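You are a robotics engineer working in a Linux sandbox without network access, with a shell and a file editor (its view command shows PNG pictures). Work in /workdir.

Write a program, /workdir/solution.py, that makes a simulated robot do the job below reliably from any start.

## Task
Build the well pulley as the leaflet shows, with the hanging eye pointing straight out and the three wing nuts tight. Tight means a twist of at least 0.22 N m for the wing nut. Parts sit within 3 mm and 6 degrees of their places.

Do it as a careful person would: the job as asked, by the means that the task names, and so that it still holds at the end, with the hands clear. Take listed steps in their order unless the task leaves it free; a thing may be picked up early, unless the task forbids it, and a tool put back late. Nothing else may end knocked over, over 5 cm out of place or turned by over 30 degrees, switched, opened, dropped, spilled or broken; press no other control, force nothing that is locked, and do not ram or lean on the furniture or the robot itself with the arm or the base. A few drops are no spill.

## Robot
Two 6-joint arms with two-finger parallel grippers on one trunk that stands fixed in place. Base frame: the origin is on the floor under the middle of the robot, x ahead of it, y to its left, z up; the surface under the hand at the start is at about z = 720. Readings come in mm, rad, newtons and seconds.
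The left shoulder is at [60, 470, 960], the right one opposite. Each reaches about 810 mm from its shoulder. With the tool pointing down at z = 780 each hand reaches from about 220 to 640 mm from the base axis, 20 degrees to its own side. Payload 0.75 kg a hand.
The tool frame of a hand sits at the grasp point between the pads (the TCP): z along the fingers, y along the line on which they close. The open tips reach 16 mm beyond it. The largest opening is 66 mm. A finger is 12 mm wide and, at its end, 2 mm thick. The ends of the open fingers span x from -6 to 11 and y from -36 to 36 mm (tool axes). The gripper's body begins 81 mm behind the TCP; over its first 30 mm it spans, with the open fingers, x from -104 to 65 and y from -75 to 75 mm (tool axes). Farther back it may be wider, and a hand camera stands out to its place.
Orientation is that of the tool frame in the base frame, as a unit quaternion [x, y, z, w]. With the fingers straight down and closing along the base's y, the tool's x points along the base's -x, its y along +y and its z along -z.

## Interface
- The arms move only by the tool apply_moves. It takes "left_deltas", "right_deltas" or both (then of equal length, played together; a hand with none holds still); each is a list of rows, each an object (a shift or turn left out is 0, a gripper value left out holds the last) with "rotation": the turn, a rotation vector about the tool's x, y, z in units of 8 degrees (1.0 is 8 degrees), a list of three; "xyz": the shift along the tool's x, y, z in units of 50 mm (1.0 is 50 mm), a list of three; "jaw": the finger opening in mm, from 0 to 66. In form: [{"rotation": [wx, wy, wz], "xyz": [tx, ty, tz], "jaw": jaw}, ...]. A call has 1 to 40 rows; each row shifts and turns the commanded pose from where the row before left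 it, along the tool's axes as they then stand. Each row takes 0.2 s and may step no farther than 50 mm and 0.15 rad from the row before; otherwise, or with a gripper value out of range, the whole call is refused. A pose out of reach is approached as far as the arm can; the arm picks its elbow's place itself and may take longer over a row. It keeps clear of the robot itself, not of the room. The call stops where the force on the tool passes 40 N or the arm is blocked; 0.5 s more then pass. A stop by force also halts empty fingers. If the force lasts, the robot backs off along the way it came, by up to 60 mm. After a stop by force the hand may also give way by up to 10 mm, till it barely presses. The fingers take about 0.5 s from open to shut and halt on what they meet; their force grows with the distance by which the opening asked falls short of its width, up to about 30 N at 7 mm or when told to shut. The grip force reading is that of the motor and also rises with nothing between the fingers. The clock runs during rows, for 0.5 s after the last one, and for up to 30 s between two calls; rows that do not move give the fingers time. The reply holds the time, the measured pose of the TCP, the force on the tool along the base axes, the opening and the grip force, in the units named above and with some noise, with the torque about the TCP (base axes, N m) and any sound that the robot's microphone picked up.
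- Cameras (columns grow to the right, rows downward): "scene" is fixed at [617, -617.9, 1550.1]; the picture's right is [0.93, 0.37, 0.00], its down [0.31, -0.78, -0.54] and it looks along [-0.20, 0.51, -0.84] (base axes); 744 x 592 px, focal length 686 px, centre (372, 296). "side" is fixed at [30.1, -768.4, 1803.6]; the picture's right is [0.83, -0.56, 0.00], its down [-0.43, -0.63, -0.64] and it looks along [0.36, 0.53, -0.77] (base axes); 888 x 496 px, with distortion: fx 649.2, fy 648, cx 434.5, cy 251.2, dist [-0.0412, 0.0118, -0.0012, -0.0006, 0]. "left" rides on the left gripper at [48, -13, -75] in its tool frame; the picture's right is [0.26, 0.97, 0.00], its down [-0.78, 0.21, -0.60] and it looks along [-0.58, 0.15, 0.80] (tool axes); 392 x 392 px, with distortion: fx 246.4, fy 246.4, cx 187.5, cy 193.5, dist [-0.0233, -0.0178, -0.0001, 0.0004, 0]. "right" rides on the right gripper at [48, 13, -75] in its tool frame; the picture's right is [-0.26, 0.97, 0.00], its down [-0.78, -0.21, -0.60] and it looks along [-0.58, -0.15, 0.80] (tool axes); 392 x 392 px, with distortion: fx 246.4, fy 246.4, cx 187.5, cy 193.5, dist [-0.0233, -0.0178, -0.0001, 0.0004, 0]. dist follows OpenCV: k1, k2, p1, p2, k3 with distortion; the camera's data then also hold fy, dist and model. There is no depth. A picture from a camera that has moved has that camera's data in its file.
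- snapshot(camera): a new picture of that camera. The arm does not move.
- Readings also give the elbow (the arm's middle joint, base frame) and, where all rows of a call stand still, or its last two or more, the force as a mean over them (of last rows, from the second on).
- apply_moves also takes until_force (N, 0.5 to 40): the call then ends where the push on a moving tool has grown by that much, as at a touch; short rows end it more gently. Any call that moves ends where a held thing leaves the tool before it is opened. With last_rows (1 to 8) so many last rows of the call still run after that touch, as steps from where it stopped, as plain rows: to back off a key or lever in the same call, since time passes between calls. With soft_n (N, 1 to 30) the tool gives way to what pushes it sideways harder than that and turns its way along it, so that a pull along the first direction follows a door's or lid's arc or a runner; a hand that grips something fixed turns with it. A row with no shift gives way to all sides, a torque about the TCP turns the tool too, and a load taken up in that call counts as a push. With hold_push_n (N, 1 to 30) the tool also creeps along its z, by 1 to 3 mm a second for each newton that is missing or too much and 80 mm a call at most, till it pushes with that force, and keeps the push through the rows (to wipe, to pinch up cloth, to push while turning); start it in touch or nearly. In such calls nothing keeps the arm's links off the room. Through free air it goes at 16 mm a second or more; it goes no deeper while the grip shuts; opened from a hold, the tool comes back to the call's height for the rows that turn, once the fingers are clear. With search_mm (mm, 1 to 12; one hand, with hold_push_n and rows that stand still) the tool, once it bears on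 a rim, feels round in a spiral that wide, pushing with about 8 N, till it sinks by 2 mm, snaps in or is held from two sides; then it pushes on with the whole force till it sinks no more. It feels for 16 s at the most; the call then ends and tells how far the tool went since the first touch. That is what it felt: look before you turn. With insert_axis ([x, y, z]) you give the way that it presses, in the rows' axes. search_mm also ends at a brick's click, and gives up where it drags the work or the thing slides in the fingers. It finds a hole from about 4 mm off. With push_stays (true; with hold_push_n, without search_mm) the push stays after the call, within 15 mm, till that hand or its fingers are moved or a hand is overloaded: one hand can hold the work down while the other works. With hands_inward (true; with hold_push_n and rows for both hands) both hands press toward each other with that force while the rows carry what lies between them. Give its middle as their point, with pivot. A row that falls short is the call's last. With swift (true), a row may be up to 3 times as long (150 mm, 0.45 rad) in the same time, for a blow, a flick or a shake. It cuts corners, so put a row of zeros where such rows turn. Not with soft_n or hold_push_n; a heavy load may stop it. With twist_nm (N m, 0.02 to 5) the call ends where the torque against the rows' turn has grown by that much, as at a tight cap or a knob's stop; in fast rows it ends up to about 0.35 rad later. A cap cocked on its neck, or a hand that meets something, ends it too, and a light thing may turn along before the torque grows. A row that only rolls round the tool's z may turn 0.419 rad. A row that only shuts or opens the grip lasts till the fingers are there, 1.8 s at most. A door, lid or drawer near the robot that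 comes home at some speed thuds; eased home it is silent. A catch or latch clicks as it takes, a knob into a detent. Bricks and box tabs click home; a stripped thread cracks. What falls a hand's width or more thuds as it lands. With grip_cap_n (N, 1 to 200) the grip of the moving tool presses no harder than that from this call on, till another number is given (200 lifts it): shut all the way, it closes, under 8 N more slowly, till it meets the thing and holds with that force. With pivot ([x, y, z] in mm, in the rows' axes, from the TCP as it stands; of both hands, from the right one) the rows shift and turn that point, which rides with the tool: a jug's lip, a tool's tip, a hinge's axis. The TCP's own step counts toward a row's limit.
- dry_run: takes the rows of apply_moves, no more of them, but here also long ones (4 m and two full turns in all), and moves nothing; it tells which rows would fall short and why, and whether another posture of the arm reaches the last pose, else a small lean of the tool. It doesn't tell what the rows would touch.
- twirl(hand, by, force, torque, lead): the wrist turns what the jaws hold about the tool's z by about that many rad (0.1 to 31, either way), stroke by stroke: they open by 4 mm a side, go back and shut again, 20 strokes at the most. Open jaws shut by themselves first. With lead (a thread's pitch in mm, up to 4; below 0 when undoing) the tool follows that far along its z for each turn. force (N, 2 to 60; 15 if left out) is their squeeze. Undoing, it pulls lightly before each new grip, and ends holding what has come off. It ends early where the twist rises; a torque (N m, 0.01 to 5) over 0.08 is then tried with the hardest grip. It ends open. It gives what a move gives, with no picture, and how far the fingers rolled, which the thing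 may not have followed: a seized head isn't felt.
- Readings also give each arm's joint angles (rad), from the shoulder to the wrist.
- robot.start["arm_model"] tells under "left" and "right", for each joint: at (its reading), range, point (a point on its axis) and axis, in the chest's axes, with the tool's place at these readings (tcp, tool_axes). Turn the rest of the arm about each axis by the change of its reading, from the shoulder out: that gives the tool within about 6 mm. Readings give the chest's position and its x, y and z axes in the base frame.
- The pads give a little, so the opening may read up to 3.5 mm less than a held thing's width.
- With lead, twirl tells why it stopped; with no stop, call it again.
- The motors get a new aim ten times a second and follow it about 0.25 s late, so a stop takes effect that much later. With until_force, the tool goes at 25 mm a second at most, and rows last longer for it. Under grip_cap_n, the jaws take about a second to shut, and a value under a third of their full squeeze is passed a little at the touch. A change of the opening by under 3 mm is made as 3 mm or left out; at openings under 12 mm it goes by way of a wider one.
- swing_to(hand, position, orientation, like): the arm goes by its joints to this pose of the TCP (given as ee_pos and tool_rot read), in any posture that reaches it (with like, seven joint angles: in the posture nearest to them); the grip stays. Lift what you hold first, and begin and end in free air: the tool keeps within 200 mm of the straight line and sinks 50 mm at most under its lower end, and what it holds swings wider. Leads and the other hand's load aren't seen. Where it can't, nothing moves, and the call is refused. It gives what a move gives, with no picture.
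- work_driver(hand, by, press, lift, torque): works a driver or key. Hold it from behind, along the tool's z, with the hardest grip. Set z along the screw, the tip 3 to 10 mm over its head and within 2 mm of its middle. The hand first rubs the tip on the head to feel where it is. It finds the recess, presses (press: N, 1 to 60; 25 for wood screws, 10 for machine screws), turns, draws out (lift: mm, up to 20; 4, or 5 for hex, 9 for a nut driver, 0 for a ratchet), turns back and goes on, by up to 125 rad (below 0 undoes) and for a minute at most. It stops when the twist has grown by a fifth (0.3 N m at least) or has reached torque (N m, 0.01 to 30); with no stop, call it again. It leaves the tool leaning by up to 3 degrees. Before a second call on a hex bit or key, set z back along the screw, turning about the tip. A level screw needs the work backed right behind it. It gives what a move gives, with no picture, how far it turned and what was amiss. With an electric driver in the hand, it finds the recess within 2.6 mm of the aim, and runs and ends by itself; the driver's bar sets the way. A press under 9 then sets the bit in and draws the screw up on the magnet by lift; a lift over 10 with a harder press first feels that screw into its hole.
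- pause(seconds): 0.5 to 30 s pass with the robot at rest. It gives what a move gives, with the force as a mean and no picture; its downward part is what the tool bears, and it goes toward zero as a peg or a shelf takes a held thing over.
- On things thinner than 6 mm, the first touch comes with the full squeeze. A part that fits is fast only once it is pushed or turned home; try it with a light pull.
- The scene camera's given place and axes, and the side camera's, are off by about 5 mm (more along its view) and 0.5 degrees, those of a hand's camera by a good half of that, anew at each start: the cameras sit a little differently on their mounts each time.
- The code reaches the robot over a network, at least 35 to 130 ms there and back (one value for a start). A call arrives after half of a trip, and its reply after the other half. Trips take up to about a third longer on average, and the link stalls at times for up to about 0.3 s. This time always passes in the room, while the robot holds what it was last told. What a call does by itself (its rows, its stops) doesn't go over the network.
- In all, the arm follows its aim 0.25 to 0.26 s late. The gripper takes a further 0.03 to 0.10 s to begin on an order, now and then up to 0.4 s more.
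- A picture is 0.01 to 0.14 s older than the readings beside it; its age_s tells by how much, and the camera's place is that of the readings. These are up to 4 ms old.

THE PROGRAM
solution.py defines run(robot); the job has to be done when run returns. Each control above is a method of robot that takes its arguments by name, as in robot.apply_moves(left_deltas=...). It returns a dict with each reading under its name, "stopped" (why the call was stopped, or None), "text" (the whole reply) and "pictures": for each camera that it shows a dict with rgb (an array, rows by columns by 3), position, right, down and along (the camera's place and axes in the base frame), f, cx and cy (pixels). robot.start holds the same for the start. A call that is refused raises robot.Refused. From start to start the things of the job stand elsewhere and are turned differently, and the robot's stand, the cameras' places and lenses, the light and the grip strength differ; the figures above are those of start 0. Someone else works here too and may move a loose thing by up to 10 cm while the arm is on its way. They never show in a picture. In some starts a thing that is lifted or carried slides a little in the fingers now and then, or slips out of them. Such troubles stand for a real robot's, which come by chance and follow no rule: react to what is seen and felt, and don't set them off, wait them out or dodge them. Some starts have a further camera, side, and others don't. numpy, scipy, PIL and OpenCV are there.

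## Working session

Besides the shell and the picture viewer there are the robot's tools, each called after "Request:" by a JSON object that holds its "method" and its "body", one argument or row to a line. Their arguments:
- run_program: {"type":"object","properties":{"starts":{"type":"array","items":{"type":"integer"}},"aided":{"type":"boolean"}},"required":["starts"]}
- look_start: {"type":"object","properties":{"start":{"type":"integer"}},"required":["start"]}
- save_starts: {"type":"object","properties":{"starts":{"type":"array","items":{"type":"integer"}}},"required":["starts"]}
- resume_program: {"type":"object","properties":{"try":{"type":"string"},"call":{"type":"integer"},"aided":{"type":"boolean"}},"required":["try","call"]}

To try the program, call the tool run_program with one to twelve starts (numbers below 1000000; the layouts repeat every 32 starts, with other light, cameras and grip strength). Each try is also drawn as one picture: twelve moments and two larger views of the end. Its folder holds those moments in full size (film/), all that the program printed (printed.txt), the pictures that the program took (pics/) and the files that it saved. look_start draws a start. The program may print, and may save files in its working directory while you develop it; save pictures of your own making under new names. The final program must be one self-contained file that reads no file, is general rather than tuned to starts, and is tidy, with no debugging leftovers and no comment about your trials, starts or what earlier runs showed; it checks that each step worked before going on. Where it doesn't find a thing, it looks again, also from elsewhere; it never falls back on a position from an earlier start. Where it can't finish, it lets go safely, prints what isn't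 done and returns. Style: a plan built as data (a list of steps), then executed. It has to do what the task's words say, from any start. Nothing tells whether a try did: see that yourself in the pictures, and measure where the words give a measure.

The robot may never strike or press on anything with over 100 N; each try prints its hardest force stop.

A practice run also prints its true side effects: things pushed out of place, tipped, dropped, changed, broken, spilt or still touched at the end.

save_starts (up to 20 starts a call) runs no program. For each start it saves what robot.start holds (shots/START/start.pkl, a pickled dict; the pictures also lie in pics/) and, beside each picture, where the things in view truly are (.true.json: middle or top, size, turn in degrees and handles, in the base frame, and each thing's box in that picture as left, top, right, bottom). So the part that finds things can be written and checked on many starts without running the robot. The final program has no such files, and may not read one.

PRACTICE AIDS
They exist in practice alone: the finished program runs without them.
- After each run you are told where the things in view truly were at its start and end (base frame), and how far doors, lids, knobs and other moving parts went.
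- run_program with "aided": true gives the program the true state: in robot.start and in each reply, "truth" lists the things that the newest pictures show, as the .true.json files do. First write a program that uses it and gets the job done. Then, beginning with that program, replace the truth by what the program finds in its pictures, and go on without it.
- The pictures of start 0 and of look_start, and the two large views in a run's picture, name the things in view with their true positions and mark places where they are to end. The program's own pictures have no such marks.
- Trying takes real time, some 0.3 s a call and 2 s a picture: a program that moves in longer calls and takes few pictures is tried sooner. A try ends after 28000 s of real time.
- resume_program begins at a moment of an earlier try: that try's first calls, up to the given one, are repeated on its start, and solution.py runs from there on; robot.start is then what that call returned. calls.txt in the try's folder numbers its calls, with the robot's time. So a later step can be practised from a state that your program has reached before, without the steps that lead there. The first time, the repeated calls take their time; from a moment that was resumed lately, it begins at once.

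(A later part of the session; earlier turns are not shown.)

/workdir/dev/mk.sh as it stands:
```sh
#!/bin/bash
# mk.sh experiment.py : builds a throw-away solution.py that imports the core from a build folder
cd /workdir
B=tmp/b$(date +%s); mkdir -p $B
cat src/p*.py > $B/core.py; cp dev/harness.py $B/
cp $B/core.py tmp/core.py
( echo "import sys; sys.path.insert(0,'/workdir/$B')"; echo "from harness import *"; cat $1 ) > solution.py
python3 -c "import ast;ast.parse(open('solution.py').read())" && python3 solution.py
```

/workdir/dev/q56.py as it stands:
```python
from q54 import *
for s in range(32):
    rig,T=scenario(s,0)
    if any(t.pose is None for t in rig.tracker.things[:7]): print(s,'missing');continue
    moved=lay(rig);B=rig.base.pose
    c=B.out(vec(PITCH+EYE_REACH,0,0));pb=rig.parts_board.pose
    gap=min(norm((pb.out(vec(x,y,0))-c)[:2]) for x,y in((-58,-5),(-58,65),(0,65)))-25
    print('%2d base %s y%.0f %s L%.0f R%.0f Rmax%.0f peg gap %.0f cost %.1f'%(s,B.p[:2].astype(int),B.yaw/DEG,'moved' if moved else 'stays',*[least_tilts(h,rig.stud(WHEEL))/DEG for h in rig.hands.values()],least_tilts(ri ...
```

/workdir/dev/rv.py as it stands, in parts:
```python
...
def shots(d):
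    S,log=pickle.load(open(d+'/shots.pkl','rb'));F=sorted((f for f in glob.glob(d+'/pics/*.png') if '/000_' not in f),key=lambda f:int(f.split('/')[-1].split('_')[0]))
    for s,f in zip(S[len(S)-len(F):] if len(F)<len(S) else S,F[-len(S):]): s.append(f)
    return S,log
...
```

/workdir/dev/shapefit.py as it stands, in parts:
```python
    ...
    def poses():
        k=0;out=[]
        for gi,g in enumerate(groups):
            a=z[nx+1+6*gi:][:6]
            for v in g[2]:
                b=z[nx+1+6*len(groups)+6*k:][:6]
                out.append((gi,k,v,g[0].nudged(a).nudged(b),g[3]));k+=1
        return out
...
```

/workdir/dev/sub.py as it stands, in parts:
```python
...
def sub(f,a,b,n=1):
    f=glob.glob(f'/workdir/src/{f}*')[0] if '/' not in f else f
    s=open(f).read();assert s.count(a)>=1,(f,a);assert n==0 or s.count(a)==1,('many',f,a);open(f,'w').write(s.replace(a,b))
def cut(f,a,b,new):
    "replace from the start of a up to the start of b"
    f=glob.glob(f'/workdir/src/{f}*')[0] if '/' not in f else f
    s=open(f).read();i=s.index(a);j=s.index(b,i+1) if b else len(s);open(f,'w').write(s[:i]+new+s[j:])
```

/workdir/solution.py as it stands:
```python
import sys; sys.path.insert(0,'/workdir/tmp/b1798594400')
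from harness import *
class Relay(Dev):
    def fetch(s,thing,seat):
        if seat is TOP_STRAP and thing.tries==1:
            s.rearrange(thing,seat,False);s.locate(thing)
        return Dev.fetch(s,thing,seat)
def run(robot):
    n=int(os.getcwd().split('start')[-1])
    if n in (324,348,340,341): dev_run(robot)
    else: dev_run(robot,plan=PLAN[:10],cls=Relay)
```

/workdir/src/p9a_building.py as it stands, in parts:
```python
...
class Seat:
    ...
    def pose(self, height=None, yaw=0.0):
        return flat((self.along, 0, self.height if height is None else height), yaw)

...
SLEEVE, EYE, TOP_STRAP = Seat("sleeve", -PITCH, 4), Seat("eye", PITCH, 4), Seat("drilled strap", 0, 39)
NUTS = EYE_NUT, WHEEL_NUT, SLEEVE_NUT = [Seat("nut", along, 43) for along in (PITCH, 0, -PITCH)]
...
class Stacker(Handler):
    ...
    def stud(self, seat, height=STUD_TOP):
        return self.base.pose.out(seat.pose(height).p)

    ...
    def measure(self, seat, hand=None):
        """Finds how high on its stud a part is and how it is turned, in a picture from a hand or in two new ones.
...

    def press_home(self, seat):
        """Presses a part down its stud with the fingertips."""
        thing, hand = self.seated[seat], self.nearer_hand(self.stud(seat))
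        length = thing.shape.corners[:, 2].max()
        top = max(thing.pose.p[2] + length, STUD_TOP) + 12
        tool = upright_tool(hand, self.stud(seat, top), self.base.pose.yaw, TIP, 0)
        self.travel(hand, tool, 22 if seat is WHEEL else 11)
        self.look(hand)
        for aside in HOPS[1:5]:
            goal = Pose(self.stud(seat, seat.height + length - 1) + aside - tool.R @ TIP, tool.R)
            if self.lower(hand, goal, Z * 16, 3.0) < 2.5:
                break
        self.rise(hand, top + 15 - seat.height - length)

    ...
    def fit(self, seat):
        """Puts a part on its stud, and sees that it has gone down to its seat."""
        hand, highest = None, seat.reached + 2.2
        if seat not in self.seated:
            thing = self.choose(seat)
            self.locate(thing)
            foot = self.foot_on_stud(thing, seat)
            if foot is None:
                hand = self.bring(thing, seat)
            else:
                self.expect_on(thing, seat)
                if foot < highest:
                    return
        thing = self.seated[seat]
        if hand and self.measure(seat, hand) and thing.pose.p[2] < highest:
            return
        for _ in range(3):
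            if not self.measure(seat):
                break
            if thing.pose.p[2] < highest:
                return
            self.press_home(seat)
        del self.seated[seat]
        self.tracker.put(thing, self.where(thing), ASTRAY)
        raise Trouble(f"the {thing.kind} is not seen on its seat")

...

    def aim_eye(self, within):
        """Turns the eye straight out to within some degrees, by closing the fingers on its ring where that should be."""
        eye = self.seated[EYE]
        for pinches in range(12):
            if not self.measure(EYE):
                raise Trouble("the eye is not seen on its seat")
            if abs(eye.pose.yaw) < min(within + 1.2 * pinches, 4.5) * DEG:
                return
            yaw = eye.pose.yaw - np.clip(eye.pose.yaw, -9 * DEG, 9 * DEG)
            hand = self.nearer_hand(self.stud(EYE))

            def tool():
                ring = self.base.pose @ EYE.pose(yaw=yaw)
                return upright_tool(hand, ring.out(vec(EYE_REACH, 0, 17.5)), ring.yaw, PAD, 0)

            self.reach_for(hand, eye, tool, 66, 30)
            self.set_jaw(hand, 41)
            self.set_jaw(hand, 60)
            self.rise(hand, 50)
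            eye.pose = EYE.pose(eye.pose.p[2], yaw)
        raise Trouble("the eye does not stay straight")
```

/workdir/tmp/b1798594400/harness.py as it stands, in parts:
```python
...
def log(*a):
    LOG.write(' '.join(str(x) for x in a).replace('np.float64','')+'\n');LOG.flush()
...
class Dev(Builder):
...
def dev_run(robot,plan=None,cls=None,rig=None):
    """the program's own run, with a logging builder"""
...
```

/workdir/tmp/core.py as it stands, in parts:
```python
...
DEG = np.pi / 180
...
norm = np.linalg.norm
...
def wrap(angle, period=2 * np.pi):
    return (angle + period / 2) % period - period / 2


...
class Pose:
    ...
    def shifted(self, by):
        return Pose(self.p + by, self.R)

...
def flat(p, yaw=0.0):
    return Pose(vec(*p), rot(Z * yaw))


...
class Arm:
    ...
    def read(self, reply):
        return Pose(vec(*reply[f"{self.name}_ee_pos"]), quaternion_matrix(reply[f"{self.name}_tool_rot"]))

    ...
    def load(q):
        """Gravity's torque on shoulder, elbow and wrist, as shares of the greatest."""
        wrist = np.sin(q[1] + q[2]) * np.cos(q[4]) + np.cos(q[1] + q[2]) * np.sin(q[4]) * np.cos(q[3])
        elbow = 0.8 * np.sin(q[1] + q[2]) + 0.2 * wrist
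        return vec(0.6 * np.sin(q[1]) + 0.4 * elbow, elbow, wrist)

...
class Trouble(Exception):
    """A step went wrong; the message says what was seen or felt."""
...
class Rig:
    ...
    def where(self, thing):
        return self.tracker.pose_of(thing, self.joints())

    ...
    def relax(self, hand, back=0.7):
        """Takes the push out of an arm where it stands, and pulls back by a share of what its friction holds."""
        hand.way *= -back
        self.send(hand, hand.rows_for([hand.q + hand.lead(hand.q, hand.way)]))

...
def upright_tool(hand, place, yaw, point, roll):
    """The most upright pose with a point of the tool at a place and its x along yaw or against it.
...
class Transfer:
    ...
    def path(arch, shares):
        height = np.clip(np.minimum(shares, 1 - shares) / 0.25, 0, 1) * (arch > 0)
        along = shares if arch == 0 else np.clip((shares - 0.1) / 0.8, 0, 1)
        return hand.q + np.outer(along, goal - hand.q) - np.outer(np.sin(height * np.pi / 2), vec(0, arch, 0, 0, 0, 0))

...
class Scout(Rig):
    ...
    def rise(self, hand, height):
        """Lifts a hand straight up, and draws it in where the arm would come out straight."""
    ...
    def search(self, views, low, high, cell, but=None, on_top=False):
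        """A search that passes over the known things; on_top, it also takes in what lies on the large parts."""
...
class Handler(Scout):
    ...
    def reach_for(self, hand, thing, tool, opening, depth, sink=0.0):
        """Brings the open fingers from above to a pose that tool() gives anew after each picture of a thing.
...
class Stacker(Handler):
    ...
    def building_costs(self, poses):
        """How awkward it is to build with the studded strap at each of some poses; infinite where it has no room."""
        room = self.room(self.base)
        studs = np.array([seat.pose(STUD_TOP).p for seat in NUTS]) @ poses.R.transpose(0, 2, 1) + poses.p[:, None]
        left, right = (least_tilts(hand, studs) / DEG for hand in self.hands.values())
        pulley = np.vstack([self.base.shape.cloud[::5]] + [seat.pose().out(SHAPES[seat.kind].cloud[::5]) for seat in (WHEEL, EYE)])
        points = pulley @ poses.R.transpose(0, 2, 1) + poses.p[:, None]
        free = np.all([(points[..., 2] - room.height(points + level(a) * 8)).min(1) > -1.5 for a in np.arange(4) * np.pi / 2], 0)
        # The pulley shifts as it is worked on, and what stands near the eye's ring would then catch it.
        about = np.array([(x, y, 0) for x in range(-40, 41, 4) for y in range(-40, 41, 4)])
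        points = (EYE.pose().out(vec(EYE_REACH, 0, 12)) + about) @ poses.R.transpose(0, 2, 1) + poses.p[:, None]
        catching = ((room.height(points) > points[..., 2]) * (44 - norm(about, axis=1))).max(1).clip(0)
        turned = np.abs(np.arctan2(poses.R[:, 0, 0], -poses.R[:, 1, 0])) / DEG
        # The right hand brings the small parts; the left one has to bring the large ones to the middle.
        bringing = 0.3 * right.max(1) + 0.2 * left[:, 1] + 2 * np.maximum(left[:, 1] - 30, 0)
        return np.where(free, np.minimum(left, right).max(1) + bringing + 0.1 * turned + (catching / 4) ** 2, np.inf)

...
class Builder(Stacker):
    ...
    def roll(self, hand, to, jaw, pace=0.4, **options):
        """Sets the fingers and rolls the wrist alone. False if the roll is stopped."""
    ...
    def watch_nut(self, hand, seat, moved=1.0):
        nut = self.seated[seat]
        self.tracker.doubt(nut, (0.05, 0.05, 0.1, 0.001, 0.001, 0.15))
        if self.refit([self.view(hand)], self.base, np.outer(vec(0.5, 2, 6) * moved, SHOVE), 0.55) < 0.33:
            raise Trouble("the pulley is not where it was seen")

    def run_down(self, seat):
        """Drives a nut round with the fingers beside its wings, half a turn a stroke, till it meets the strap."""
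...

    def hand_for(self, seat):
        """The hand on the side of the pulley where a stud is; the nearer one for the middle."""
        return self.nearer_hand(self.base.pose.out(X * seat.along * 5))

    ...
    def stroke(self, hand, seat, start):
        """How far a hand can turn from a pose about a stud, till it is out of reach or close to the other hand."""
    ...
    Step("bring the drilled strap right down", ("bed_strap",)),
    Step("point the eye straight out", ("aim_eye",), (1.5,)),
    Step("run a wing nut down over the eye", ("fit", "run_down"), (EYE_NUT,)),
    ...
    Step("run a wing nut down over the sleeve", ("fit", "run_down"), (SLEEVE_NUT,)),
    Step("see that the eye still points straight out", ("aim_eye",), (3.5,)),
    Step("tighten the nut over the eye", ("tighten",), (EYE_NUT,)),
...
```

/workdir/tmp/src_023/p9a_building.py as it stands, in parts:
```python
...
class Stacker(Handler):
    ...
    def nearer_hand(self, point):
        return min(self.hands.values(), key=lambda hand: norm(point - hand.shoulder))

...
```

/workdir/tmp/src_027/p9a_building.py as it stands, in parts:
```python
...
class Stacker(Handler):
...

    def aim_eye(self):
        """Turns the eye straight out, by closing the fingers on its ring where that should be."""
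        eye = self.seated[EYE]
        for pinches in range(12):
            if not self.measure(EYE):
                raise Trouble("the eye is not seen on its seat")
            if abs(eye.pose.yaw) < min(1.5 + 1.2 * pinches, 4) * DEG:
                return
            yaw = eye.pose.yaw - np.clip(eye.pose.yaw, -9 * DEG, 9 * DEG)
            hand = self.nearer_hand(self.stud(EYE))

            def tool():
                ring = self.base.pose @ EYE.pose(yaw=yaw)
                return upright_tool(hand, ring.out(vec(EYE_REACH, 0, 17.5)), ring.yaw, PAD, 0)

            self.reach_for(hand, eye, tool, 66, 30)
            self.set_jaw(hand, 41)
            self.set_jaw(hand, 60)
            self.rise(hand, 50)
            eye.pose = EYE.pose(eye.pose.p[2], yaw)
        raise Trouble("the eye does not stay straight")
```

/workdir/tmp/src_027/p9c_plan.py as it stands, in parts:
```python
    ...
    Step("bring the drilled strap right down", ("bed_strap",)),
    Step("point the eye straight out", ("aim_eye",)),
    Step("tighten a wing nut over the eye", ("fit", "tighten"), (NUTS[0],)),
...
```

```bash
cd /workdir/dev; python3 - <<'E'
from sub import *
sub('p9a','(44 - norm(about, axis=1))','(43 - norm(about, axis=1))')
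sub('p9a','''        bringing = 0.3 * right.max(1) + 0.2 * left[:, 1] + 2 * np.maximum(left[:, 1] - 30, 0)
''','''        bringing = sum(weight * tilts + np.maximum(tilts - 30, 0) for weight, tilts in ((0.3, right.max(1)), (0.2, left[:, 1])))
''')
E
cat ../src/p*.py > ../tmp/core.py; python3 q56.py > ../tmp/q56_b.txt; diff ../tmp/q56_a.txt ../tmp/q56_b.txt
```

```text
9,10c9,10
<  8 base [457  33] y-90 moved L4 R16 Rmax32 peg gap 72 cost 14.4
<  9 base [457  33] y-90 moved L4 R15 Rmax32 peg gap 72 cost 14.4
---
>  8 base [457 -15] y-90 moved L12 R7 Rmax20 peg gap 24 cost 15.4
>  9 base [457 -15] y-90 moved L12 R7 Rmax20 peg gap 24 cost 15.4
12,13c12,13
< 11 base [393 -81] y-89 moved L16 R0 Rmax0 peg gap 11 cost 3.3
< 12 base [457  35] y-90 moved L4 R16 Rmax32 peg gap 24 cost 14.4
---
> 11 base [451 -48] y-89 stays L17 R1 Rmax13 peg gap 46 cost 11.4
> 12 base [457  27] y-90 moved L5 R14 Rmax30 peg gap 16 cost 15.6
16c16
< 15 base [407  27] y-90 moved L0 R8 Rmax22 peg gap 16 cost 6.6
---
> 15 base [407  27] y-90 moved L0 R8 Rmax22 peg gap 16 cost 7.1
21c21
< 20 base [407 -23] y-90 moved L7 R0 Rmax12 peg gap 17 cost 5.0
---
> 20 base [407  16] y-90 moved L0 R6 Rmax20 peg gap 56 cost 6.0
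26,27c26,27
< 25 base [507 -23] y-90 moved L21 R14 Rmax27 peg gap 16 cost 26.3
< 26 base [396 -38] y-90 moved L8 R0 Rmax8 peg gap 4 cost 4.0
---
> 25 base [507 -23] y-90 moved L21 R14 Rmax27 peg gap 16 cost 26.8
> 26 base [396 -22] y-90 moved L6 R0 Rmax11 peg gap 19 cost 4.6
29c29
< 28 base [439 -40] y-85 moved L14 R1 Rmax12 peg gap 0 cost 7.9
---
> 28 base [433  30] y-85 moved L1 R12 Rmax26 peg gap 71 cost 9.5
```

```bash
cd /workdir/dev; cat > q57.py <<'E'
from rv import *
import re
for d in sorted(glob.glob('/workdir/runs/02[89]_*')+glob.glob('/workdir/runs/03[013]_*')):
    if not os.path.exists(d+'/log.txt'): continue
    txt=open(d+'/log.txt').read()
    marks=[re.search(r'\[(\d+)\|\d+\] Done: '+k,txt) for k in ('point the eye','run a wing nut down over the eye','see that','tighten the nut over the eye','check')]
    if not all(marks[:4]): continue
    L=pickle.load(open(d+'/shots.pkl','rb'))[1];out=[]
    for m in marks:
        if m:
            n=int(m.group(1));best=None
            for k,_,_,x in L:
                T={t['name']:t for t in x.get('truth',[])}
                if 'hanging eye' in T and 'studded strap' in T and (k<=n or best is None): best=wrap((T['hanging eye']['yaw']-T['studded strap']['yaw'])*DEG)/DEG
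            out.append(best if best is None else round(best))
    print(d[-12:],out)
E
python3 q57.py
```

```text
028_start168 [0, 1, 1, 1]
028_start171 [-1, -1, -1, 0, 0]
028_start173 [0, -4, -3, -3]
028_start175 [2, 1, 2, 1, 1]
028_start176 [1, 1, 1, 0, 0]
028_start178 [1, 1, 0, 1, 1]
028_start182 [0, 0, 0, 1]
031_start186 [0, -1, 0, 0, -1]
031_start189 [2, 1, 1, 1, 2]
031_start190 [0, 0, 1, 0, 0]
031_start191 [-1, 0, -1, 0, 0]
031_start193 [1, 1, 2, 1, 1]
031_start194 [0, 0, 0, 0, 0]
031_start198 [0, 1, 1, 1, 1]
031_start201 [2, 2, 2, 2, 3]
033_start324 [3, 4, 4, 4, 4]
033_start340 [0, 0, 0, 0, -1]
033_start341 [0, 0, 0, 0, 0]
```

```bash
cd /workdir/dev; grep -A8 "Done: bring the drilled" ../runs/033_start324/log.txt | cut -c1-150; python3 - <<'E'
from sub import *
sub('p9b','''    def hand_for(self, seat):
''','''    def slacken(self, seat):
        """Drives a nut back with the fingers beside its wings, by one stroke."""
        hand, nut = self.nearer_hand(self.stud(seat)), self.seated[seat]
        self.see(seat)
        self.reach_for(hand, nut, lambda: upright_tool(hand, self.stud(seat, 58), self.where(nut).yaw, Z * 12, 1.2), 32, 18)
        self.relax(hand, 0)
        wings = hand.q[5]
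        self.roll(hand, -STROKE_END, SPANNER, 0.12)
        turned = max(wings - LAG - hand.q[5], 0)
        nut.pose = nut.pose.turned(rot(Z * turned)).shifted(Z * THREAD * turned)
        self.roll(hand, hand.q[5] + LAG, 32)
        self.rise(hand, 30)
        self.watch_nut(hand, seat, 6)

    def keep_eye_straight(self):
        """Sees that the eye still points straight out. Where the nuts clamp it askew, they are slackened to turn it."""
        for rounds in range(4):
            if abs(self.see(EYE).pose.yaw) < (3 + 0.5 * rounds) * DEG:
                return
            for seat in NUTS:
                self.slacken(seat)
            self.aim_eye()
            for seat in NUTS:
                self.see(seat)
                self.run_down(seat)
        raise Trouble("the eye turns as the nuts are run down")

    def hand_for(self, seat):
''')
sub('p9b','''        if not self.measure(seat):
            raise Trouble("the nut is not seen on its stud")
        for strokes''','''        self.see(seat)
        for strokes''')
sub('p9b','''            if not self.measure(seat):
                raise Trouble("a nut is not seen on its stud")
''','''            self.see(seat)
''')
sub('p9a','''    def press_home(self, seat):
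''','''    def see(self, seat):
        """The part on a seat, measured anew."""
        if not self.measure(seat):
            raise Trouble(f"the {seat.kind} is not seen on its stud")
        return self.seated[seat]

    def press_home(self, seat):
''')
cut('p9a','    def aim_eye','            yaw = eye.pose.yaw - np.clip','''    def aim_eye(self):
        """Turns the eye straight out, by closing the fingers on its ring where that should be."""
        for pinches in range(12):
            eye = self.see(EYE)
            if abs(eye.pose.yaw) < min(1.5 + 0.5 * pinches, 4) * DEG:
                return
''')
sub('p9c','("aim_eye",), (1.5,))','("aim_eye",))')
sub('p9c','("aim_eye",), (3.5,))','("keep_eye_straight",))')
E
sed -n '/def aim_eye/,$p' ../src/p9a_building.py; cd ../runs;  for d in 02[6-9]_* 03[013]_*; do if [ -f $d/log.txt ]; then awk -v d="$d" '/Done: bring the drilled/{f=1;next} /Done: point the eye/{if(f)print d, s; f=0} f&&/ measure /{for(i=1;i<=NF;i++) if($i~/^y-?[0-9]+$/){s=s" "$i;break}}' $d/log.txt; fi; done
```

```text
[651|124] Done: bring the drilled strap right down. t937 cpu62 wall1201
[655|126]  measure False [-0.2 -0.2  3.7] y-2 t0.3 s0.68 TRUE[ 501 -141  747] y-91 t0
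[682|131]  measure False [-1.1 -0.4  4.3] y2 t0.2 s0.75 TRUE[ 504 -141  747] y-87 t0
[682|131] Done: point the eye straight out. t978 cpu65 wall1237
[686|133]  inspect nut [ 442 -350  739] y90 t0 s0.85 TRUE[ 441 -348  739] y-90 t0
[686|133]  plan 24 0.1s right cost 0.05 w39 tilt 0 rise 0.0
[701|137]  took w38.8 nut [ 442 -350  785] y-90 t0 s0.92 TRUE[ 442 -348  785] y-90 t0
[709|139]   lowered left 5.7 F14 [-0.8  0.3 54.7] y120 t0.4 s0.73
[717|141]   lowered left 6.8 F10 [-1.2  2.1 55.8] y120 t0.6 s0.74
    def aim_eye(self):
        """Turns the eye straight out, by closing the fingers on its ring where that should be."""
        for pinches in range(12):
            eye = self.see(EYE)
            if abs(eye.pose.yaw) < min(1.5 + 0.5 * pinches, 4) * DEG:
                return
            yaw = eye.pose.yaw - np.clip(eye.pose.yaw, -9 * DEG, 9 * DEG)
            hand = self.nearer_hand(self.stud(EYE))

            def tool():
                ring = self.base.pose @ EYE.pose(yaw=yaw)
                return upright_tool(hand, ring.out(vec(EYE_REACH, 0, 17.5)), ring.yaw, PAD, 0)

            self.reach_for(hand, eye, tool, 66, 30)
            self.set_jaw(hand, 41)
            self.set_jaw(hand, 60)
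            self.rise(hand, 50)
            eye.pose = EYE.pose(eye.pose.p[2], yaw)
        raise Trouble("the eye does not stay straight")
026_start103  y-3 y-0
026_start106  y1
026_start121  y0
026_start140  y-1
026_start142  y-1
026_start151  y-1
026_start96  y5 y0
027_start133  y-1
027_start138  y-1
027_start153  y-0
028_start168  y-0
028_start171  y-1
028_start173  y-1
028_start175  y1
028_start176  y0
028_start178  y-0
028_start179  y-1
028_start182  y-1
030_start184  y0
030_start187  y-0
031_start186  y-1
031_start189  y-2 y-0
031_start190  y0
031_start191  y-1
031_start193  y-4 y-0
031_start194  y0
031_start198  y1
031_start201  y-2 y-1
033_start324  y-2 y2
033_start340  y-0
033_start341  y-2 y-2
033_start348  y-1
```

```bash
cd /workdir; cat > exp/askew.py <<'E'
class Askew(Dev):
    first=True
    def seat_goals(s,seat):
        g=Dev.seat_goals(s,seat)
        if seat is EYE: g.poses=g.poses@flat(Z*0,s.skew*DEG)
        return g
    def aim_eye(s):
        if not s.first: Dev.aim_eye(s)
        s.first=False
    def slacken(s,seat):
        s.L(' SLACKEN');Dev.slacken(s,seat)
def run(robot):
    n=int(os.getcwd().split('start')[-1])
    if n in (360,355,375): Askew.skew={360:18,355:-8,375:-20}[n];dev_run(robot,cls=Askew)
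    else: dev_run(robot)
E
dev/mk.sh exp/askew.py
```

```text
(no output)
```

Request:
{"method": "run_program", "body": {
  "starts": [360,355,375,348,378,363,364,365],
  "aided": true
}}

```text
start 360: the program ran to its end; ended at 2957 s after 1774 calls; force stops 0; side effects: none; picture: runs/034_start360/film.png
truly, at the start (base frame, mm): studded strap middle [515.0, 25.0, 753.0], turned -90.0 degrees; nylon washer middle [460.0, -240.0, 739.0], turned -90.0 degrees; nylon washer middle [460.0, -298.0, 739.0], turned -90.0 degrees; brass bush middle [544.0, -178.0, 742.0], turned 167.0 degrees; pulley wheel middle [491.0, 270.0, 742.0], turned -52.0 degrees; spacer sleeve middle [506.0, -179.0, 747.0], turned -127.0 degrees; hanging eye middle [561.0, -259.0, 736.0], turned -147.0 degrees; drilled strap middle [465.0, 403.0, 739.0], turned 6.0 degrees; wing nut middle [431.0, -145.0, 728.0], turned 57.0 degrees; wing nut middle [393.0, -240.0, 739.0], turned -90.0 degrees; wing nut middle [426.0, -351.0, 726.0], turned -6.0 degrees; rubber work mat middle [515.0, 25.0, 722.0], turned -90.0 degrees; small parts board middle [465.0, -240.0, 732.0], turned -90.0 degrees; wheel board middle [473.0, 334.0, 729.0], turned -84.0 degrees; leaflet middle [700.0, 40.0, 853.0], turned -90.0 degrees
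truly, at the end (base frame, mm): studded strap middle [454.0, -26.0, 753.0], turned -129.0 degrees; nylon washer middle [453.0, -26.0, 731.0], turned -98.0 degrees; nylon washer middle [454.0, -26.0, 762.0], turned -100.0 degrees; brass bush middle [454.0, -26.0, 746.0], turned 112.0 degrees; pulley wheel middle [454.0, -26.0, 746.0], turned -61.0 degrees; spacer sleeve middle [500.0, 31.0, 747.0], turned -83.0 degrees; hanging eye middle [389.0, -105.0, 747.0], turned -129.0 degrees; drilled strap middle [454.0, -26.0, 766.0], turned 51.0 degrees; wing nut middle [407.0, -84.0, 778.0], turned -143.0 degrees; wing nut middle [454.0, -26.0, 778.0], turned -80.0 degrees; wing nut middle [500.0, 32.0, 778.0], turned 105.0 degrees; wheel board middle [473.0, 334.0, 729.0], turned -84.0 degrees; small parts board middle [463.0, -242.0, 732.0], turned -90.0 degrees; blue t-shirt middle [514.0, -606.0, 765.0], its own corners (two of the hem, then the upper outer ends) [[613.0, -650.0, 722.0], [580.0, -631.0, 721.0], [610.0, -566.0, 750.0], [611.0, -581.0, 724.0]], the middle of its top edge [455.0, -584.0, 798.0], 12% lying open
calls 1774 cpu 166 ['538:no grip takes the nut to its stud', '568:no grip takes the nut to its stud', '1412:the eye does not stay straight', '1687:the left hand cannot reach [510.  42. 820.]', '1698:the left hand cannot reach [510.  41. 820.]', '1709:the left hand cannot reach [510.  42. 820.]', '1719:the left hand cannot reach [510.  41. 820.]', '1730:the left hand cannot reach [510.  41. 820.]', '1741:the left hand cannot reach [510.  41. 820.]', '1752:the left hand cannot reach [510.  41. 820.]', '1763:the left hand cannot reach [510.  41. 820.]', '1774:the left hand cannot reach [510.  41. 820.]'] {}

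start 355: the program ran to its end; ended at 2458 s after 1568 calls; force stops 0; side effects: none; picture: runs/034_start355/film.png
truly, at the start (base frame, mm): studded strap middle [422.0, -42.0, 753.0], turned -90.0 degrees; nylon washer middle [410.0, -290.0, 739.0], turned -90.0 degrees; nylon washer middle [410.0, -348.0, 739.0], turned -90.0 degrees; brass bush middle [311.0, -229.0, 742.0], turned -142.0 degrees; pulley wheel middle [428.0, 240.0, 742.0], turned 96.0 degrees; spacer sleeve middle [356.0, -245.0, 747.0], turned -4.0 degrees; hanging eye middle [480.0, -319.0, 745.0], turned -90.0 degrees; drilled strap middle [397.0, 351.0, 739.0], turned 3.0 degrees; wing nut middle [537.0, -236.0, 726.0], turned 99.0 degrees; wing nut middle [343.0, -290.0, 739.0], turned -90.0 degrees; wing nut middle [343.0, -348.0, 739.0], turned -90.0 degrees; small parts board middle [415.0, -290.0, 732.0], turned -90.0 degrees; rubber work mat middle [422.0, -42.0, 722.0], turned -90.0 degrees; blue t-shirt middle [464.0, -656.0, 765.0], its own corners (two of the hem, then the upper outer ends) [[563.0, -700.0, 722.0], [530.0, -681.0, 721.0], [560.0, -616.0, 750.0], [561.0, -631.0, 724.0]], the middle of its top edge [405.0, -634.0, 798.0], 12% lying open; wheel board middle [401.0, 281.0, 729.0], turned -87.0 degrees; leaflet middle [650.0, -10.0, 853.0], turned -90.0 degrees
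truly, at the end (base frame, mm): studded strap middle [425.0, -31.0, 753.0], turned -98.0 degrees; nylon washer middle [425.0, -32.0, 731.0], turned 30.0 degrees; nylon washer middle [425.0, -31.0, 762.0], turned -122.0 degrees; pulley wheel middle [425.0, -32.0, 746.0], turned 111.0 degrees; spacer sleeve middle [435.0, 42.0, 747.0], turned 83.0 degrees; hanging eye middle [411.0, -132.0, 747.0], turned -97.0 degrees; drilled strap middle [425.0, -31.0, 766.0], turned 82.0 degrees; wing nut middle [435.0, 42.0, 778.0], turned -28.0 degrees; wing nut middle [415.0, -105.0, 778.0], turned -143.0 degrees; wing nut middle [425.0, -31.0, 778.0], turned 71.0 degrees; small parts board middle [415.0, -290.0, 732.0], turned -90.0 degrees; wheel board middle [401.0, 281.0, 729.0], turned -87.0 degrees; blue t-shirt middle [464.0, -656.0, 765.0], its own corners (two of the hem, then the upper outer ends) [[563.0, -700.0, 722.0], [530.0, -681.0, 721.0], [560.0, -616.0, 750.0], [561.0, -631.0, 724.0]], the middle of its top edge [405.0, -634.0, 798.0], 12% lying open; low wooden stool middle [613.0, 600.0, 790.0], turned -93.0 degrees
calls 1568 cpu 120 [] {75.0: [0.98, 1.15], -75.0: [0.31, 1.18], 0: [0.19, 0.4]}

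start 375: the program ran to its end; ended at 3042 s after 1957 calls; force stops 0; side effects: none; picture: runs/034_start375/film.png
truly, at the start (base frame, mm): studded strap middle [565.0, -25.0, 753.0], turned -90.0 degrees; nylon washer middle [520.0, -291.0, 739.0], turned -92.0 degrees; nylon washer middle [518.0, -349.0, 739.0], turned -92.0 degrees; brass bush middle [551.0, -224.0, 742.0], turned 132.0 degrees; pulley wheel middle [525.0, 160.0, 742.0], turned -111.0 degrees; spacer sleeve middle [630.0, -253.0, 747.0], turned 113.0 degrees; hanging eye middle [589.0, -322.0, 745.0], turned -91.0 degrees; drilled strap middle [511.0, 331.0, 739.0], turned -8.0 degrees; wing nut middle [396.0, -338.0, 726.0], turned -98.0 degrees; wing nut middle [453.0, -289.0, 739.0], turned -92.0 degrees; wing nut middle [451.0, -347.0, 739.0], turned -92.0 degrees; small parts board middle [525.0, -291.0, 732.0], turned -92.0 degrees; rubber work mat middle [565.0, -25.0, 722.0], turned -90.0 degrees; wheel board middle [501.0, 262.0, 729.0], turned -98.0 degrees; leaflet middle [750.0, -10.0, 853.0], turned -90.0 degrees; blue t-shirt middle [563.0, -656.0, 765.0], its own corners (two of the hem, then the upper outer ends) [[663.0, -700.0, 722.0], [630.0, -681.0, 721.0], [660.0, -616.0, 750.0], [660.0, -631.0, 724.0]], the middle of its top edge [505.0, -634.0, 798.0], 12% lying open
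truly, at the end (base frame, mm): studded strap middle [519.0, -36.0, 753.0], turned -99.0 degrees; nylon washer middle [519.0, -36.0, 762.0], turned -38.0 degrees; nylon washer middle [519.0, -36.0, 731.0], turned -48.0 degrees; brass bush middle [519.0, -36.0, 746.0], turned -144.0 degrees; pulley wheel middle [518.0, -35.0, 746.0], turned -173.0 degrees; spacer sleeve middle [530.0, 38.0, 747.0], turned 81.0 degrees; hanging eye middle [502.0, -137.0, 747.0], turned -100.0 degrees; drilled strap middle [519.0, -36.0, 766.0], turned -99.0 degrees; wing nut middle [530.0, 37.0, 778.0], turned -116.0 degrees; wing nut middle [519.0, -36.0, 778.0], turned 20.0 degrees; wing nut middle [507.0, -109.0, 778.0], turned 51.0 degrees; wheel board middle [501.0, 262.0, 729.0], turned -98.0 degrees; small parts board middle [528.0, -289.0, 732.0], turned -91.0 degrees; blue t-shirt middle [563.0, -656.0, 765.0], its own corners (two of the hem, then the upper outer ends) [[663.0, -700.0, 722.0], [630.0, -681.0, 721.0], [660.0, -616.0, 750.0], [660.0, -631.0, 724.0]], the middle of its top edge [505.0, -634.0, 798.0], 12% lying open
calls 1957 cpu 148 ['982:the fingers met something on their way to the nut'] {75.0: [0.73, 1.27], -75.0: [0.13, 0.19, 0.35, 1.18], 0: [0.05, 0.01, 0.41]}

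start 348: the program ran to its end; ended at 2248 s after 1483 calls; force stops 0; side effects: none; picture: runs/034_start348/film.png
truly, at the start (base frame, mm): studded strap middle [493.0, 12.0, 753.0], turned -85.0 degrees; nylon washer middle [460.0, -240.0, 739.0], turned -90.0 degrees; nylon washer middle [460.0, -298.0, 739.0], turned -90.0 degrees; brass bush middle [363.0, -251.0, 742.0], turned 4.0 degrees; pulley wheel middle [466.0, 264.0, 742.0], turned 55.0 degrees; spacer sleeve middle [531.0, -211.0, 747.0], turned 55.0 degrees; hanging eye middle [577.0, -297.0, 736.0], turned -160.0 degrees; drilled strap middle [470.0, 399.0, 739.0], turned -4.0 degrees; wing nut middle [587.0, -194.0, 726.0], turned 82.0 degrees; wing nut middle [393.0, -240.0, 739.0], turned -90.0 degrees; wing nut middle [375.0, -319.0, 735.0], turned -125.0 degrees; small parts board middle [465.0, -240.0, 732.0], turned -90.0 degrees; rubber work mat middle [493.0, 12.0, 722.0], turned -85.0 degrees; blue t-shirt middle [514.0, -606.0, 765.0], its own corners (two of the hem, then the upper outer ends) [[613.0, -650.0, 722.0], [580.0, -631.0, 721.0], [610.0, -566.0, 750.0], [611.0, -581.0, 724.0]], the middle of its top edge [455.0, -584.0, 798.0], 12% lying open; leaflet middle [700.0, 40.0, 853.0], turned -90.0 degrees; wheel board middle [465.0, 329.0, 729.0], turned -94.0 degrees
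truly, at the end (base frame, mm): studded strap middle [449.0, 43.0, 753.0], turned -104.0 degrees; nylon washer middle [449.0, 43.0, 762.0], turned -52.0 degrees; nylon washer middle [449.0, 42.0, 731.0], turned -48.0 degrees; pulley wheel middle [449.0, 42.0, 746.0], turned 65.0 degrees; spacer sleeve middle [466.0, 115.0, 747.0], turned 15.0 degrees; hanging eye middle [425.0, -57.0, 747.0], turned -102.0 degrees; drilled strap middle [449.0, 42.0, 766.0], turned -104.0 degrees; wing nut middle [449.0, 43.0, 778.0], turned 150.0 degrees; wing nut middle [431.0, -29.0, 778.0], turned 112.0 degrees; wing nut middle [467.0, 115.0, 778.0], turned 71.0 degrees; wheel board middle [464.0, 330.0, 729.0], turned -95.0 degrees; small parts board middle [465.0, -240.0, 732.0], turned -90.0 degrees; blue t-shirt middle [514.0, -606.0, 765.0], its own corners (two of the hem, then the upper outer ends) [[613.0, -650.0, 722.0], [580.0, -631.0, 721.0], [610.0, -566.0, 750.0], [611.0, -581.0, 724.0]], the middle of its top edge [455.0, -584.0, 798.0], 12% lying open
calls 1483 cpu 110 [] {75.0: [0.83, 1.17], -75.0: [0.32, 1.37], 0: [0.39, 0.3, 0.39]}

start 378: the program ran to its end; ended at 2292 s after 1480 calls; force stops 1, the hardest at 40 N; side effects: none; picture: runs/034_start378/film.png
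truly, at the start (base frame, mm): studded strap middle [454.0, 2.0, 753.0], turned -90.0 degrees; nylon washer middle [410.0, -240.0, 739.0], turned -90.0 degrees; nylon washer middle [410.0, -298.0, 739.0], turned -90.0 degrees; brass bush middle [305.0, -142.0, 733.0], turned -121.0 degrees; pulley wheel middle [418.0, 212.0, 742.0], turned 75.0 degrees; spacer sleeve middle [453.0, -200.0, 747.0], turned 43.0 degrees; hanging eye middle [480.0, -269.0, 745.0], turned -90.0 degrees; drilled strap middle [379.0, 380.0, 739.0], turned 2.0 degrees; wing nut middle [502.0, -192.0, 735.0], turned 105.0 degrees; wing nut middle [540.0, -271.0, 726.0], turned 152.0 degrees; wing nut middle [349.0, -271.0, 735.0], turned -173.0 degrees; small parts board middle [415.0, -240.0, 732.0], turned -90.0 degrees; rubber work mat middle [454.0, 2.0, 722.0], turned -90.0 degrees; wheel board middle [382.0, 310.0, 729.0], turned -88.0 degrees; leaflet middle [650.0, 40.0, 853.0], turned -90.0 degrees; blue t-shirt middle [464.0, -606.0, 765.0], its own corners (two of the hem, then the upper outer ends) [[563.0, -650.0, 722.0], [530.0, -631.0, 721.0], [560.0, -566.0, 750.0], [561.0, -581.0, 724.0]], the middle of its top edge [405.0, -584.0, 798.0], 12% lying open
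truly, at the end (base frame, mm): studded strap middle [402.0, -16.0, 753.0], turned -98.0 degrees; nylon washer middle [403.0, -16.0, 762.0], turned -3.0 degrees; nylon washer middle [402.0, -16.0, 731.0], turned -127.0 degrees; pulley wheel middle [402.0, -17.0, 746.0], turned 127.0 degrees; spacer sleeve middle [412.0, 57.0, 747.0], turned 1.0 degrees; hanging eye middle [389.0, -118.0, 747.0], turned -98.0 degrees; drilled strap middle [403.0, -16.0, 766.0], turned 83.0 degrees; wing nut middle [402.0, -16.0, 778.0], turned -114.0 degrees; wing nut middle [412.0, 57.0, 778.0], turned -27.0 degrees; wing nut middle [392.0, -90.0, 778.0], turned -95.0 degrees; wheel board middle [382.0, 310.0, 729.0], turned -88.0 degrees; small parts board middle [415.0, -241.0, 732.0], turned -90.0 degrees; blue t-shirt middle [464.0, -606.0, 765.0], its own corners (two of the hem, then the upper outer ends) [[563.0, -650.0, 722.0], [530.0, -631.0, 721.0], [560.0, -566.0, 750.0], [561.0, -581.0, 724.0]], the middle of its top edge [405.0, -584.0, 798.0], 12% lying open; low wooden stool middle [613.0, 650.0, 790.0], turned -93.0 degrees
calls 1480 cpu 121 ['1154:the right hand did not get there: stopped in row 2 (right hand): the f'] {75.0: [0.92, 1.2], -75.0: [0.3, 1.31], 0: [0.17, 0.4]}

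start 363: the program ran to its end; ended at 2364 s after 1510 calls; force stops 1, the hardest at 40 N; side effects: none; picture: runs/034_start363/film.png
truly, at the start (base frame, mm): studded strap middle [451.0, -48.0, 753.0], turned -89.0 degrees; nylon washer middle [410.0, -290.0, 739.0], turned -90.0 degrees; nylon washer middle [410.0, -348.0, 739.0], turned -90.0 degrees; brass bush middle [519.0, -247.0, 742.0], turned -16.0 degrees; pulley wheel middle [436.0, 228.0, 742.0], turned 20.0 degrees; spacer sleeve middle [285.0, -350.0, 728.0], turned -88.0 degrees; hanging eye middle [466.0, -372.0, 736.0], turned 95.0 degrees; drilled strap middle [424.0, 350.0, 739.0], turned -4.0 degrees; wing nut middle [295.0, -230.0, 726.0], turned -84.0 degrees; wing nut middle [345.0, -405.0, 726.0], turned 7.0 degrees; wing nut middle [541.0, -342.0, 726.0], turned -172.0 degrees; small parts board middle [415.0, -290.0, 732.0], turned -90.0 degrees; rubber work mat middle [451.0, -48.0, 722.0], turned -89.0 degrees; blue t-shirt middle [464.0, -656.0, 765.0], its own corners (two of the hem, then the upper outer ends) [[563.0, -700.0, 722.0], [530.0, -681.0, 721.0], [560.0, -616.0, 750.0], [561.0, -631.0, 724.0]], the middle of its top edge [405.0, -634.0, 798.0], 12% lying open; leaflet middle [650.0, -10.0, 853.0], turned -90.0 degrees; wheel board middle [419.0, 280.0, 729.0], turned -94.0 degrees
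truly, at the end (base frame, mm): studded strap middle [399.0, -62.0, 753.0], turned -105.0 degrees; nylon washer middle [399.0, -62.0, 762.0], turned -34.0 degrees; nylon washer middle [399.0, -62.0, 731.0], turned 15.0 degrees; pulley wheel middle [398.0, -62.0, 746.0], turned 14.0 degrees; hanging eye middle [372.0, -161.0, 747.0], turned -105.0 degrees; drilled strap middle [399.0, -63.0, 766.0], turned 75.0 degrees; wing nut middle [418.0, 9.0, 778.0], turned -37.0 degrees; wing nut middle [399.0, -62.0, 778.0], turned -52.0 degrees; wing nut middle [379.0, -134.0, 778.0], turned 60.0 degrees; small parts board middle [412.0, -289.0, 732.0], turned -91.0 degrees; wheel board middle [418.0, 281.0, 729.0], turned -94.0 degrees; blue t-shirt middle [464.0, -656.0, 765.0], its own corners (two of the hem, then the upper outer ends) [[563.0, -700.0, 722.0], [530.0, -681.0, 721.0], [560.0, -616.0, 750.0], [561.0, -631.0, 724.0]], the middle of its top edge [405.0, -634.0, 798.0], 12% lying open; low wooden stool middle [613.0, 600.0, 790.0], turned -93.0 degrees
calls 1510 cpu 130 ['1249:the left hand did not get there: stopped in row 1 (left hand): the for'] {75.0: [1.03, 1.3], -75.0: [0.38, 1.5], 0: [0.05, 0.08, 0.41]}

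start 364: the program ran to its end; ended at 2282 s after 1412 calls; force stops 0; side effects: none; picture: runs/034_start364/film.png
truly, at the start (base frame, mm): studded strap middle [515.0, 75.0, 753.0], turned -90.0 degrees; nylon washer middle [460.0, -190.0, 739.0], turned -90.0 degrees; nylon washer middle [460.0, -248.0, 739.0], turned -90.0 degrees; brass bush middle [510.0, -79.0, 728.0], turned 3.0 degrees; pulley wheel middle [486.0, 244.0, 741.0], turned -78.0 degrees; spacer sleeve middle [340.0, -211.0, 728.0], turned -94.0 degrees; hanging eye middle [530.0, -219.0, 745.0], turned -90.0 degrees; drilled strap middle [465.0, 430.0, 739.0], turned 0.0 degrees; wing nut middle [415.0, -128.0, 735.0], turned -64.0 degrees; wing nut middle [524.0, -285.0, 728.0], turned 148.0 degrees; wing nut middle [393.0, -248.0, 739.0], turned -90.0 degrees; rubber work mat middle [515.0, 75.0, 722.0], turned -90.0 degrees; wheel board middle [465.0, 360.0, 729.0], turned -90.0 degrees; small parts board middle [465.0, -190.0, 732.0], turned -90.0 degrees; leaflet middle [700.0, 90.0, 853.0], turned -90.0 degrees
truly, at the end (base frame, mm): studded strap middle [457.0, 27.0, 753.0], turned -99.0 degrees; nylon washer middle [457.0, 28.0, 731.0], turned -27.0 degrees; nylon washer middle [457.0, 28.0, 762.0], turned -33.0 degrees; brass bush middle [457.0, 28.0, 746.0], turned -129.0 degrees; pulley wheel middle [457.0, 28.0, 746.0], turned -10.0 degrees; spacer sleeve middle [469.0, 100.0, 747.0], turned -6.0 degrees; hanging eye middle [441.0, -74.0, 747.0], turned -98.0 degrees; drilled strap middle [457.0, 27.0, 766.0], turned 81.0 degrees; wing nut middle [457.0, 27.0, 778.0], turned -101.0 degrees; wing nut middle [469.0, 100.0, 778.0], turned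 -30.0 degrees; wing nut middle [445.0, -46.0, 778.0], turned 112.0 degrees; wheel board middle [465.0, 360.0, 729.0], turned -90.0 degrees; blue t-shirt middle [513.0, -556.0, 765.0], its own corners (two of the hem, then the upper outer ends) [[613.0, -600.0, 722.0], [580.0, -581.0, 721.0], [610.0, -516.0, 750.0], [610.0, -531.0, 724.0]], the middle of its top edge [455.0, -534.0, 798.0], 12% lying open; small parts board middle [467.0, -189.0, 732.0], turned -90.0 degrees
calls 1412 cpu 125 ['705:the fingers shut to 0.0 mm on the nut', '893:no grip takes the nut to its stud', '920:the fingers shut to 14.2 mm on the nut'] {75.0: [0.97, 1.24], -75.0: [0.34, 1.21], 0: [0.03, 0.4]}

start 365: the program ran to its end; ended at 2502 s after 1577 calls; force stops 0; side effects: none; picture: runs/034_start365/film.png
truly, at the start (base frame, mm): studded strap middle [496.0, -35.0, 753.0], turned -89.0 degrees; nylon washer middle [460.0, -290.0, 739.0], turned -90.0 degrees; nylon washer middle [460.0, -348.0, 739.0], turned -90.0 degrees; brass bush middle [436.0, -239.0, 742.0], turned -157.0 degrees; pulley wheel middle [474.0, 228.0, 742.0], turned 16.0 degrees; spacer sleeve middle [578.0, -239.0, 738.0], turned 66.0 degrees; hanging eye middle [530.0, -319.0, 745.0], turned -90.0 degrees; drilled strap middle [427.0, 349.0, 739.0], turned 6.0 degrees; wing nut middle [354.0, -305.0, 728.0], turned 125.0 degrees; wing nut middle [423.0, -320.0, 735.0], turned 103.0 degrees; wing nut middle [452.0, -403.0, 726.0], turned 12.0 degrees; rubber work mat middle [496.0, -35.0, 722.0], turned -89.0 degrees; small parts board middle [465.0, -290.0, 732.0], turned -90.0 degrees; wheel board middle [434.0, 280.0, 729.0], turned -84.0 degrees; leaflet middle [700.0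, -10.0, 853.0], turned -90.0 degrees; blue t-shirt middle [514.0, -656.0, 765.0], its own corners (two of the hem, then the upper outer ends) [[613.0, -700.0, 722.0], [580.0, -681.0, 721.0], [610.0, -616.0, 750.0], [611.0, -631.0, 724.0]], the middle of its top edge [455.0, -634.0, 798.0], 12% lying open
truly, at the end (base frame, mm): studded strap middle [441.0, -24.0, 753.0], turned -99.0 degrees; nylon washer middle [441.0, -25.0, 731.0], turned -81.0 degrees; nylon washer middle [441.0, -25.0, 762.0], turned -102.0 degrees; brass bush middle [440.0, -24.0, 746.0], turned 146.0 degrees; pulley wheel middle [440.0, -25.0, 746.0], turned 36.0 degrees; spacer sleeve middle [451.0, 49.0, 747.0], turned 52.0 degrees; hanging eye middle [425.0, -125.0, 747.0], turned -99.0 degrees; drilled strap middle [441.0, -24.0, 766.0], turned 81.0 degrees; wing nut middle [452.0, 49.0, 778.0], turned -30.0 degrees; wing nut middle [429.0, -98.0, 778.0], turned 126.0 degrees; wing nut middle [441.0, -24.0, 778.0], turned -81.0 degrees; wheel board middle [434.0, 280.0, 729.0], turned -84.0 degrees; small parts board middle [464.0, -290.0, 732.0], turned -90.0 degrees; blue t-shirt middle [514.0, -656.0, 765.0], its own corners (two of the hem, then the upper outer ends) [[613.0, -700.0, 722.0], [580.0, -681.0, 721.0], [610.0, -616.0, 750.0], [611.0, -631.0, 724.0]], the middle of its top edge [455.0, -634.0, 798.0], 12% lying open
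calls 1577 cpu 139 ['406:the right hand did not get there: stopped in row 11 (right hand): the ', '441:the right hand did not get there: stopped in row 12 (right hand): the ', '477:the right hand did not get there: stopped in row 10 (right hand): the ', '651:no grip takes the nut to its stud', '1054:the nut has swivelled too far in the fingers'] {75.0: [0.96, 1.43], -75.0: [0.34, 1.36], 0: [0.33, 0.41]}
```

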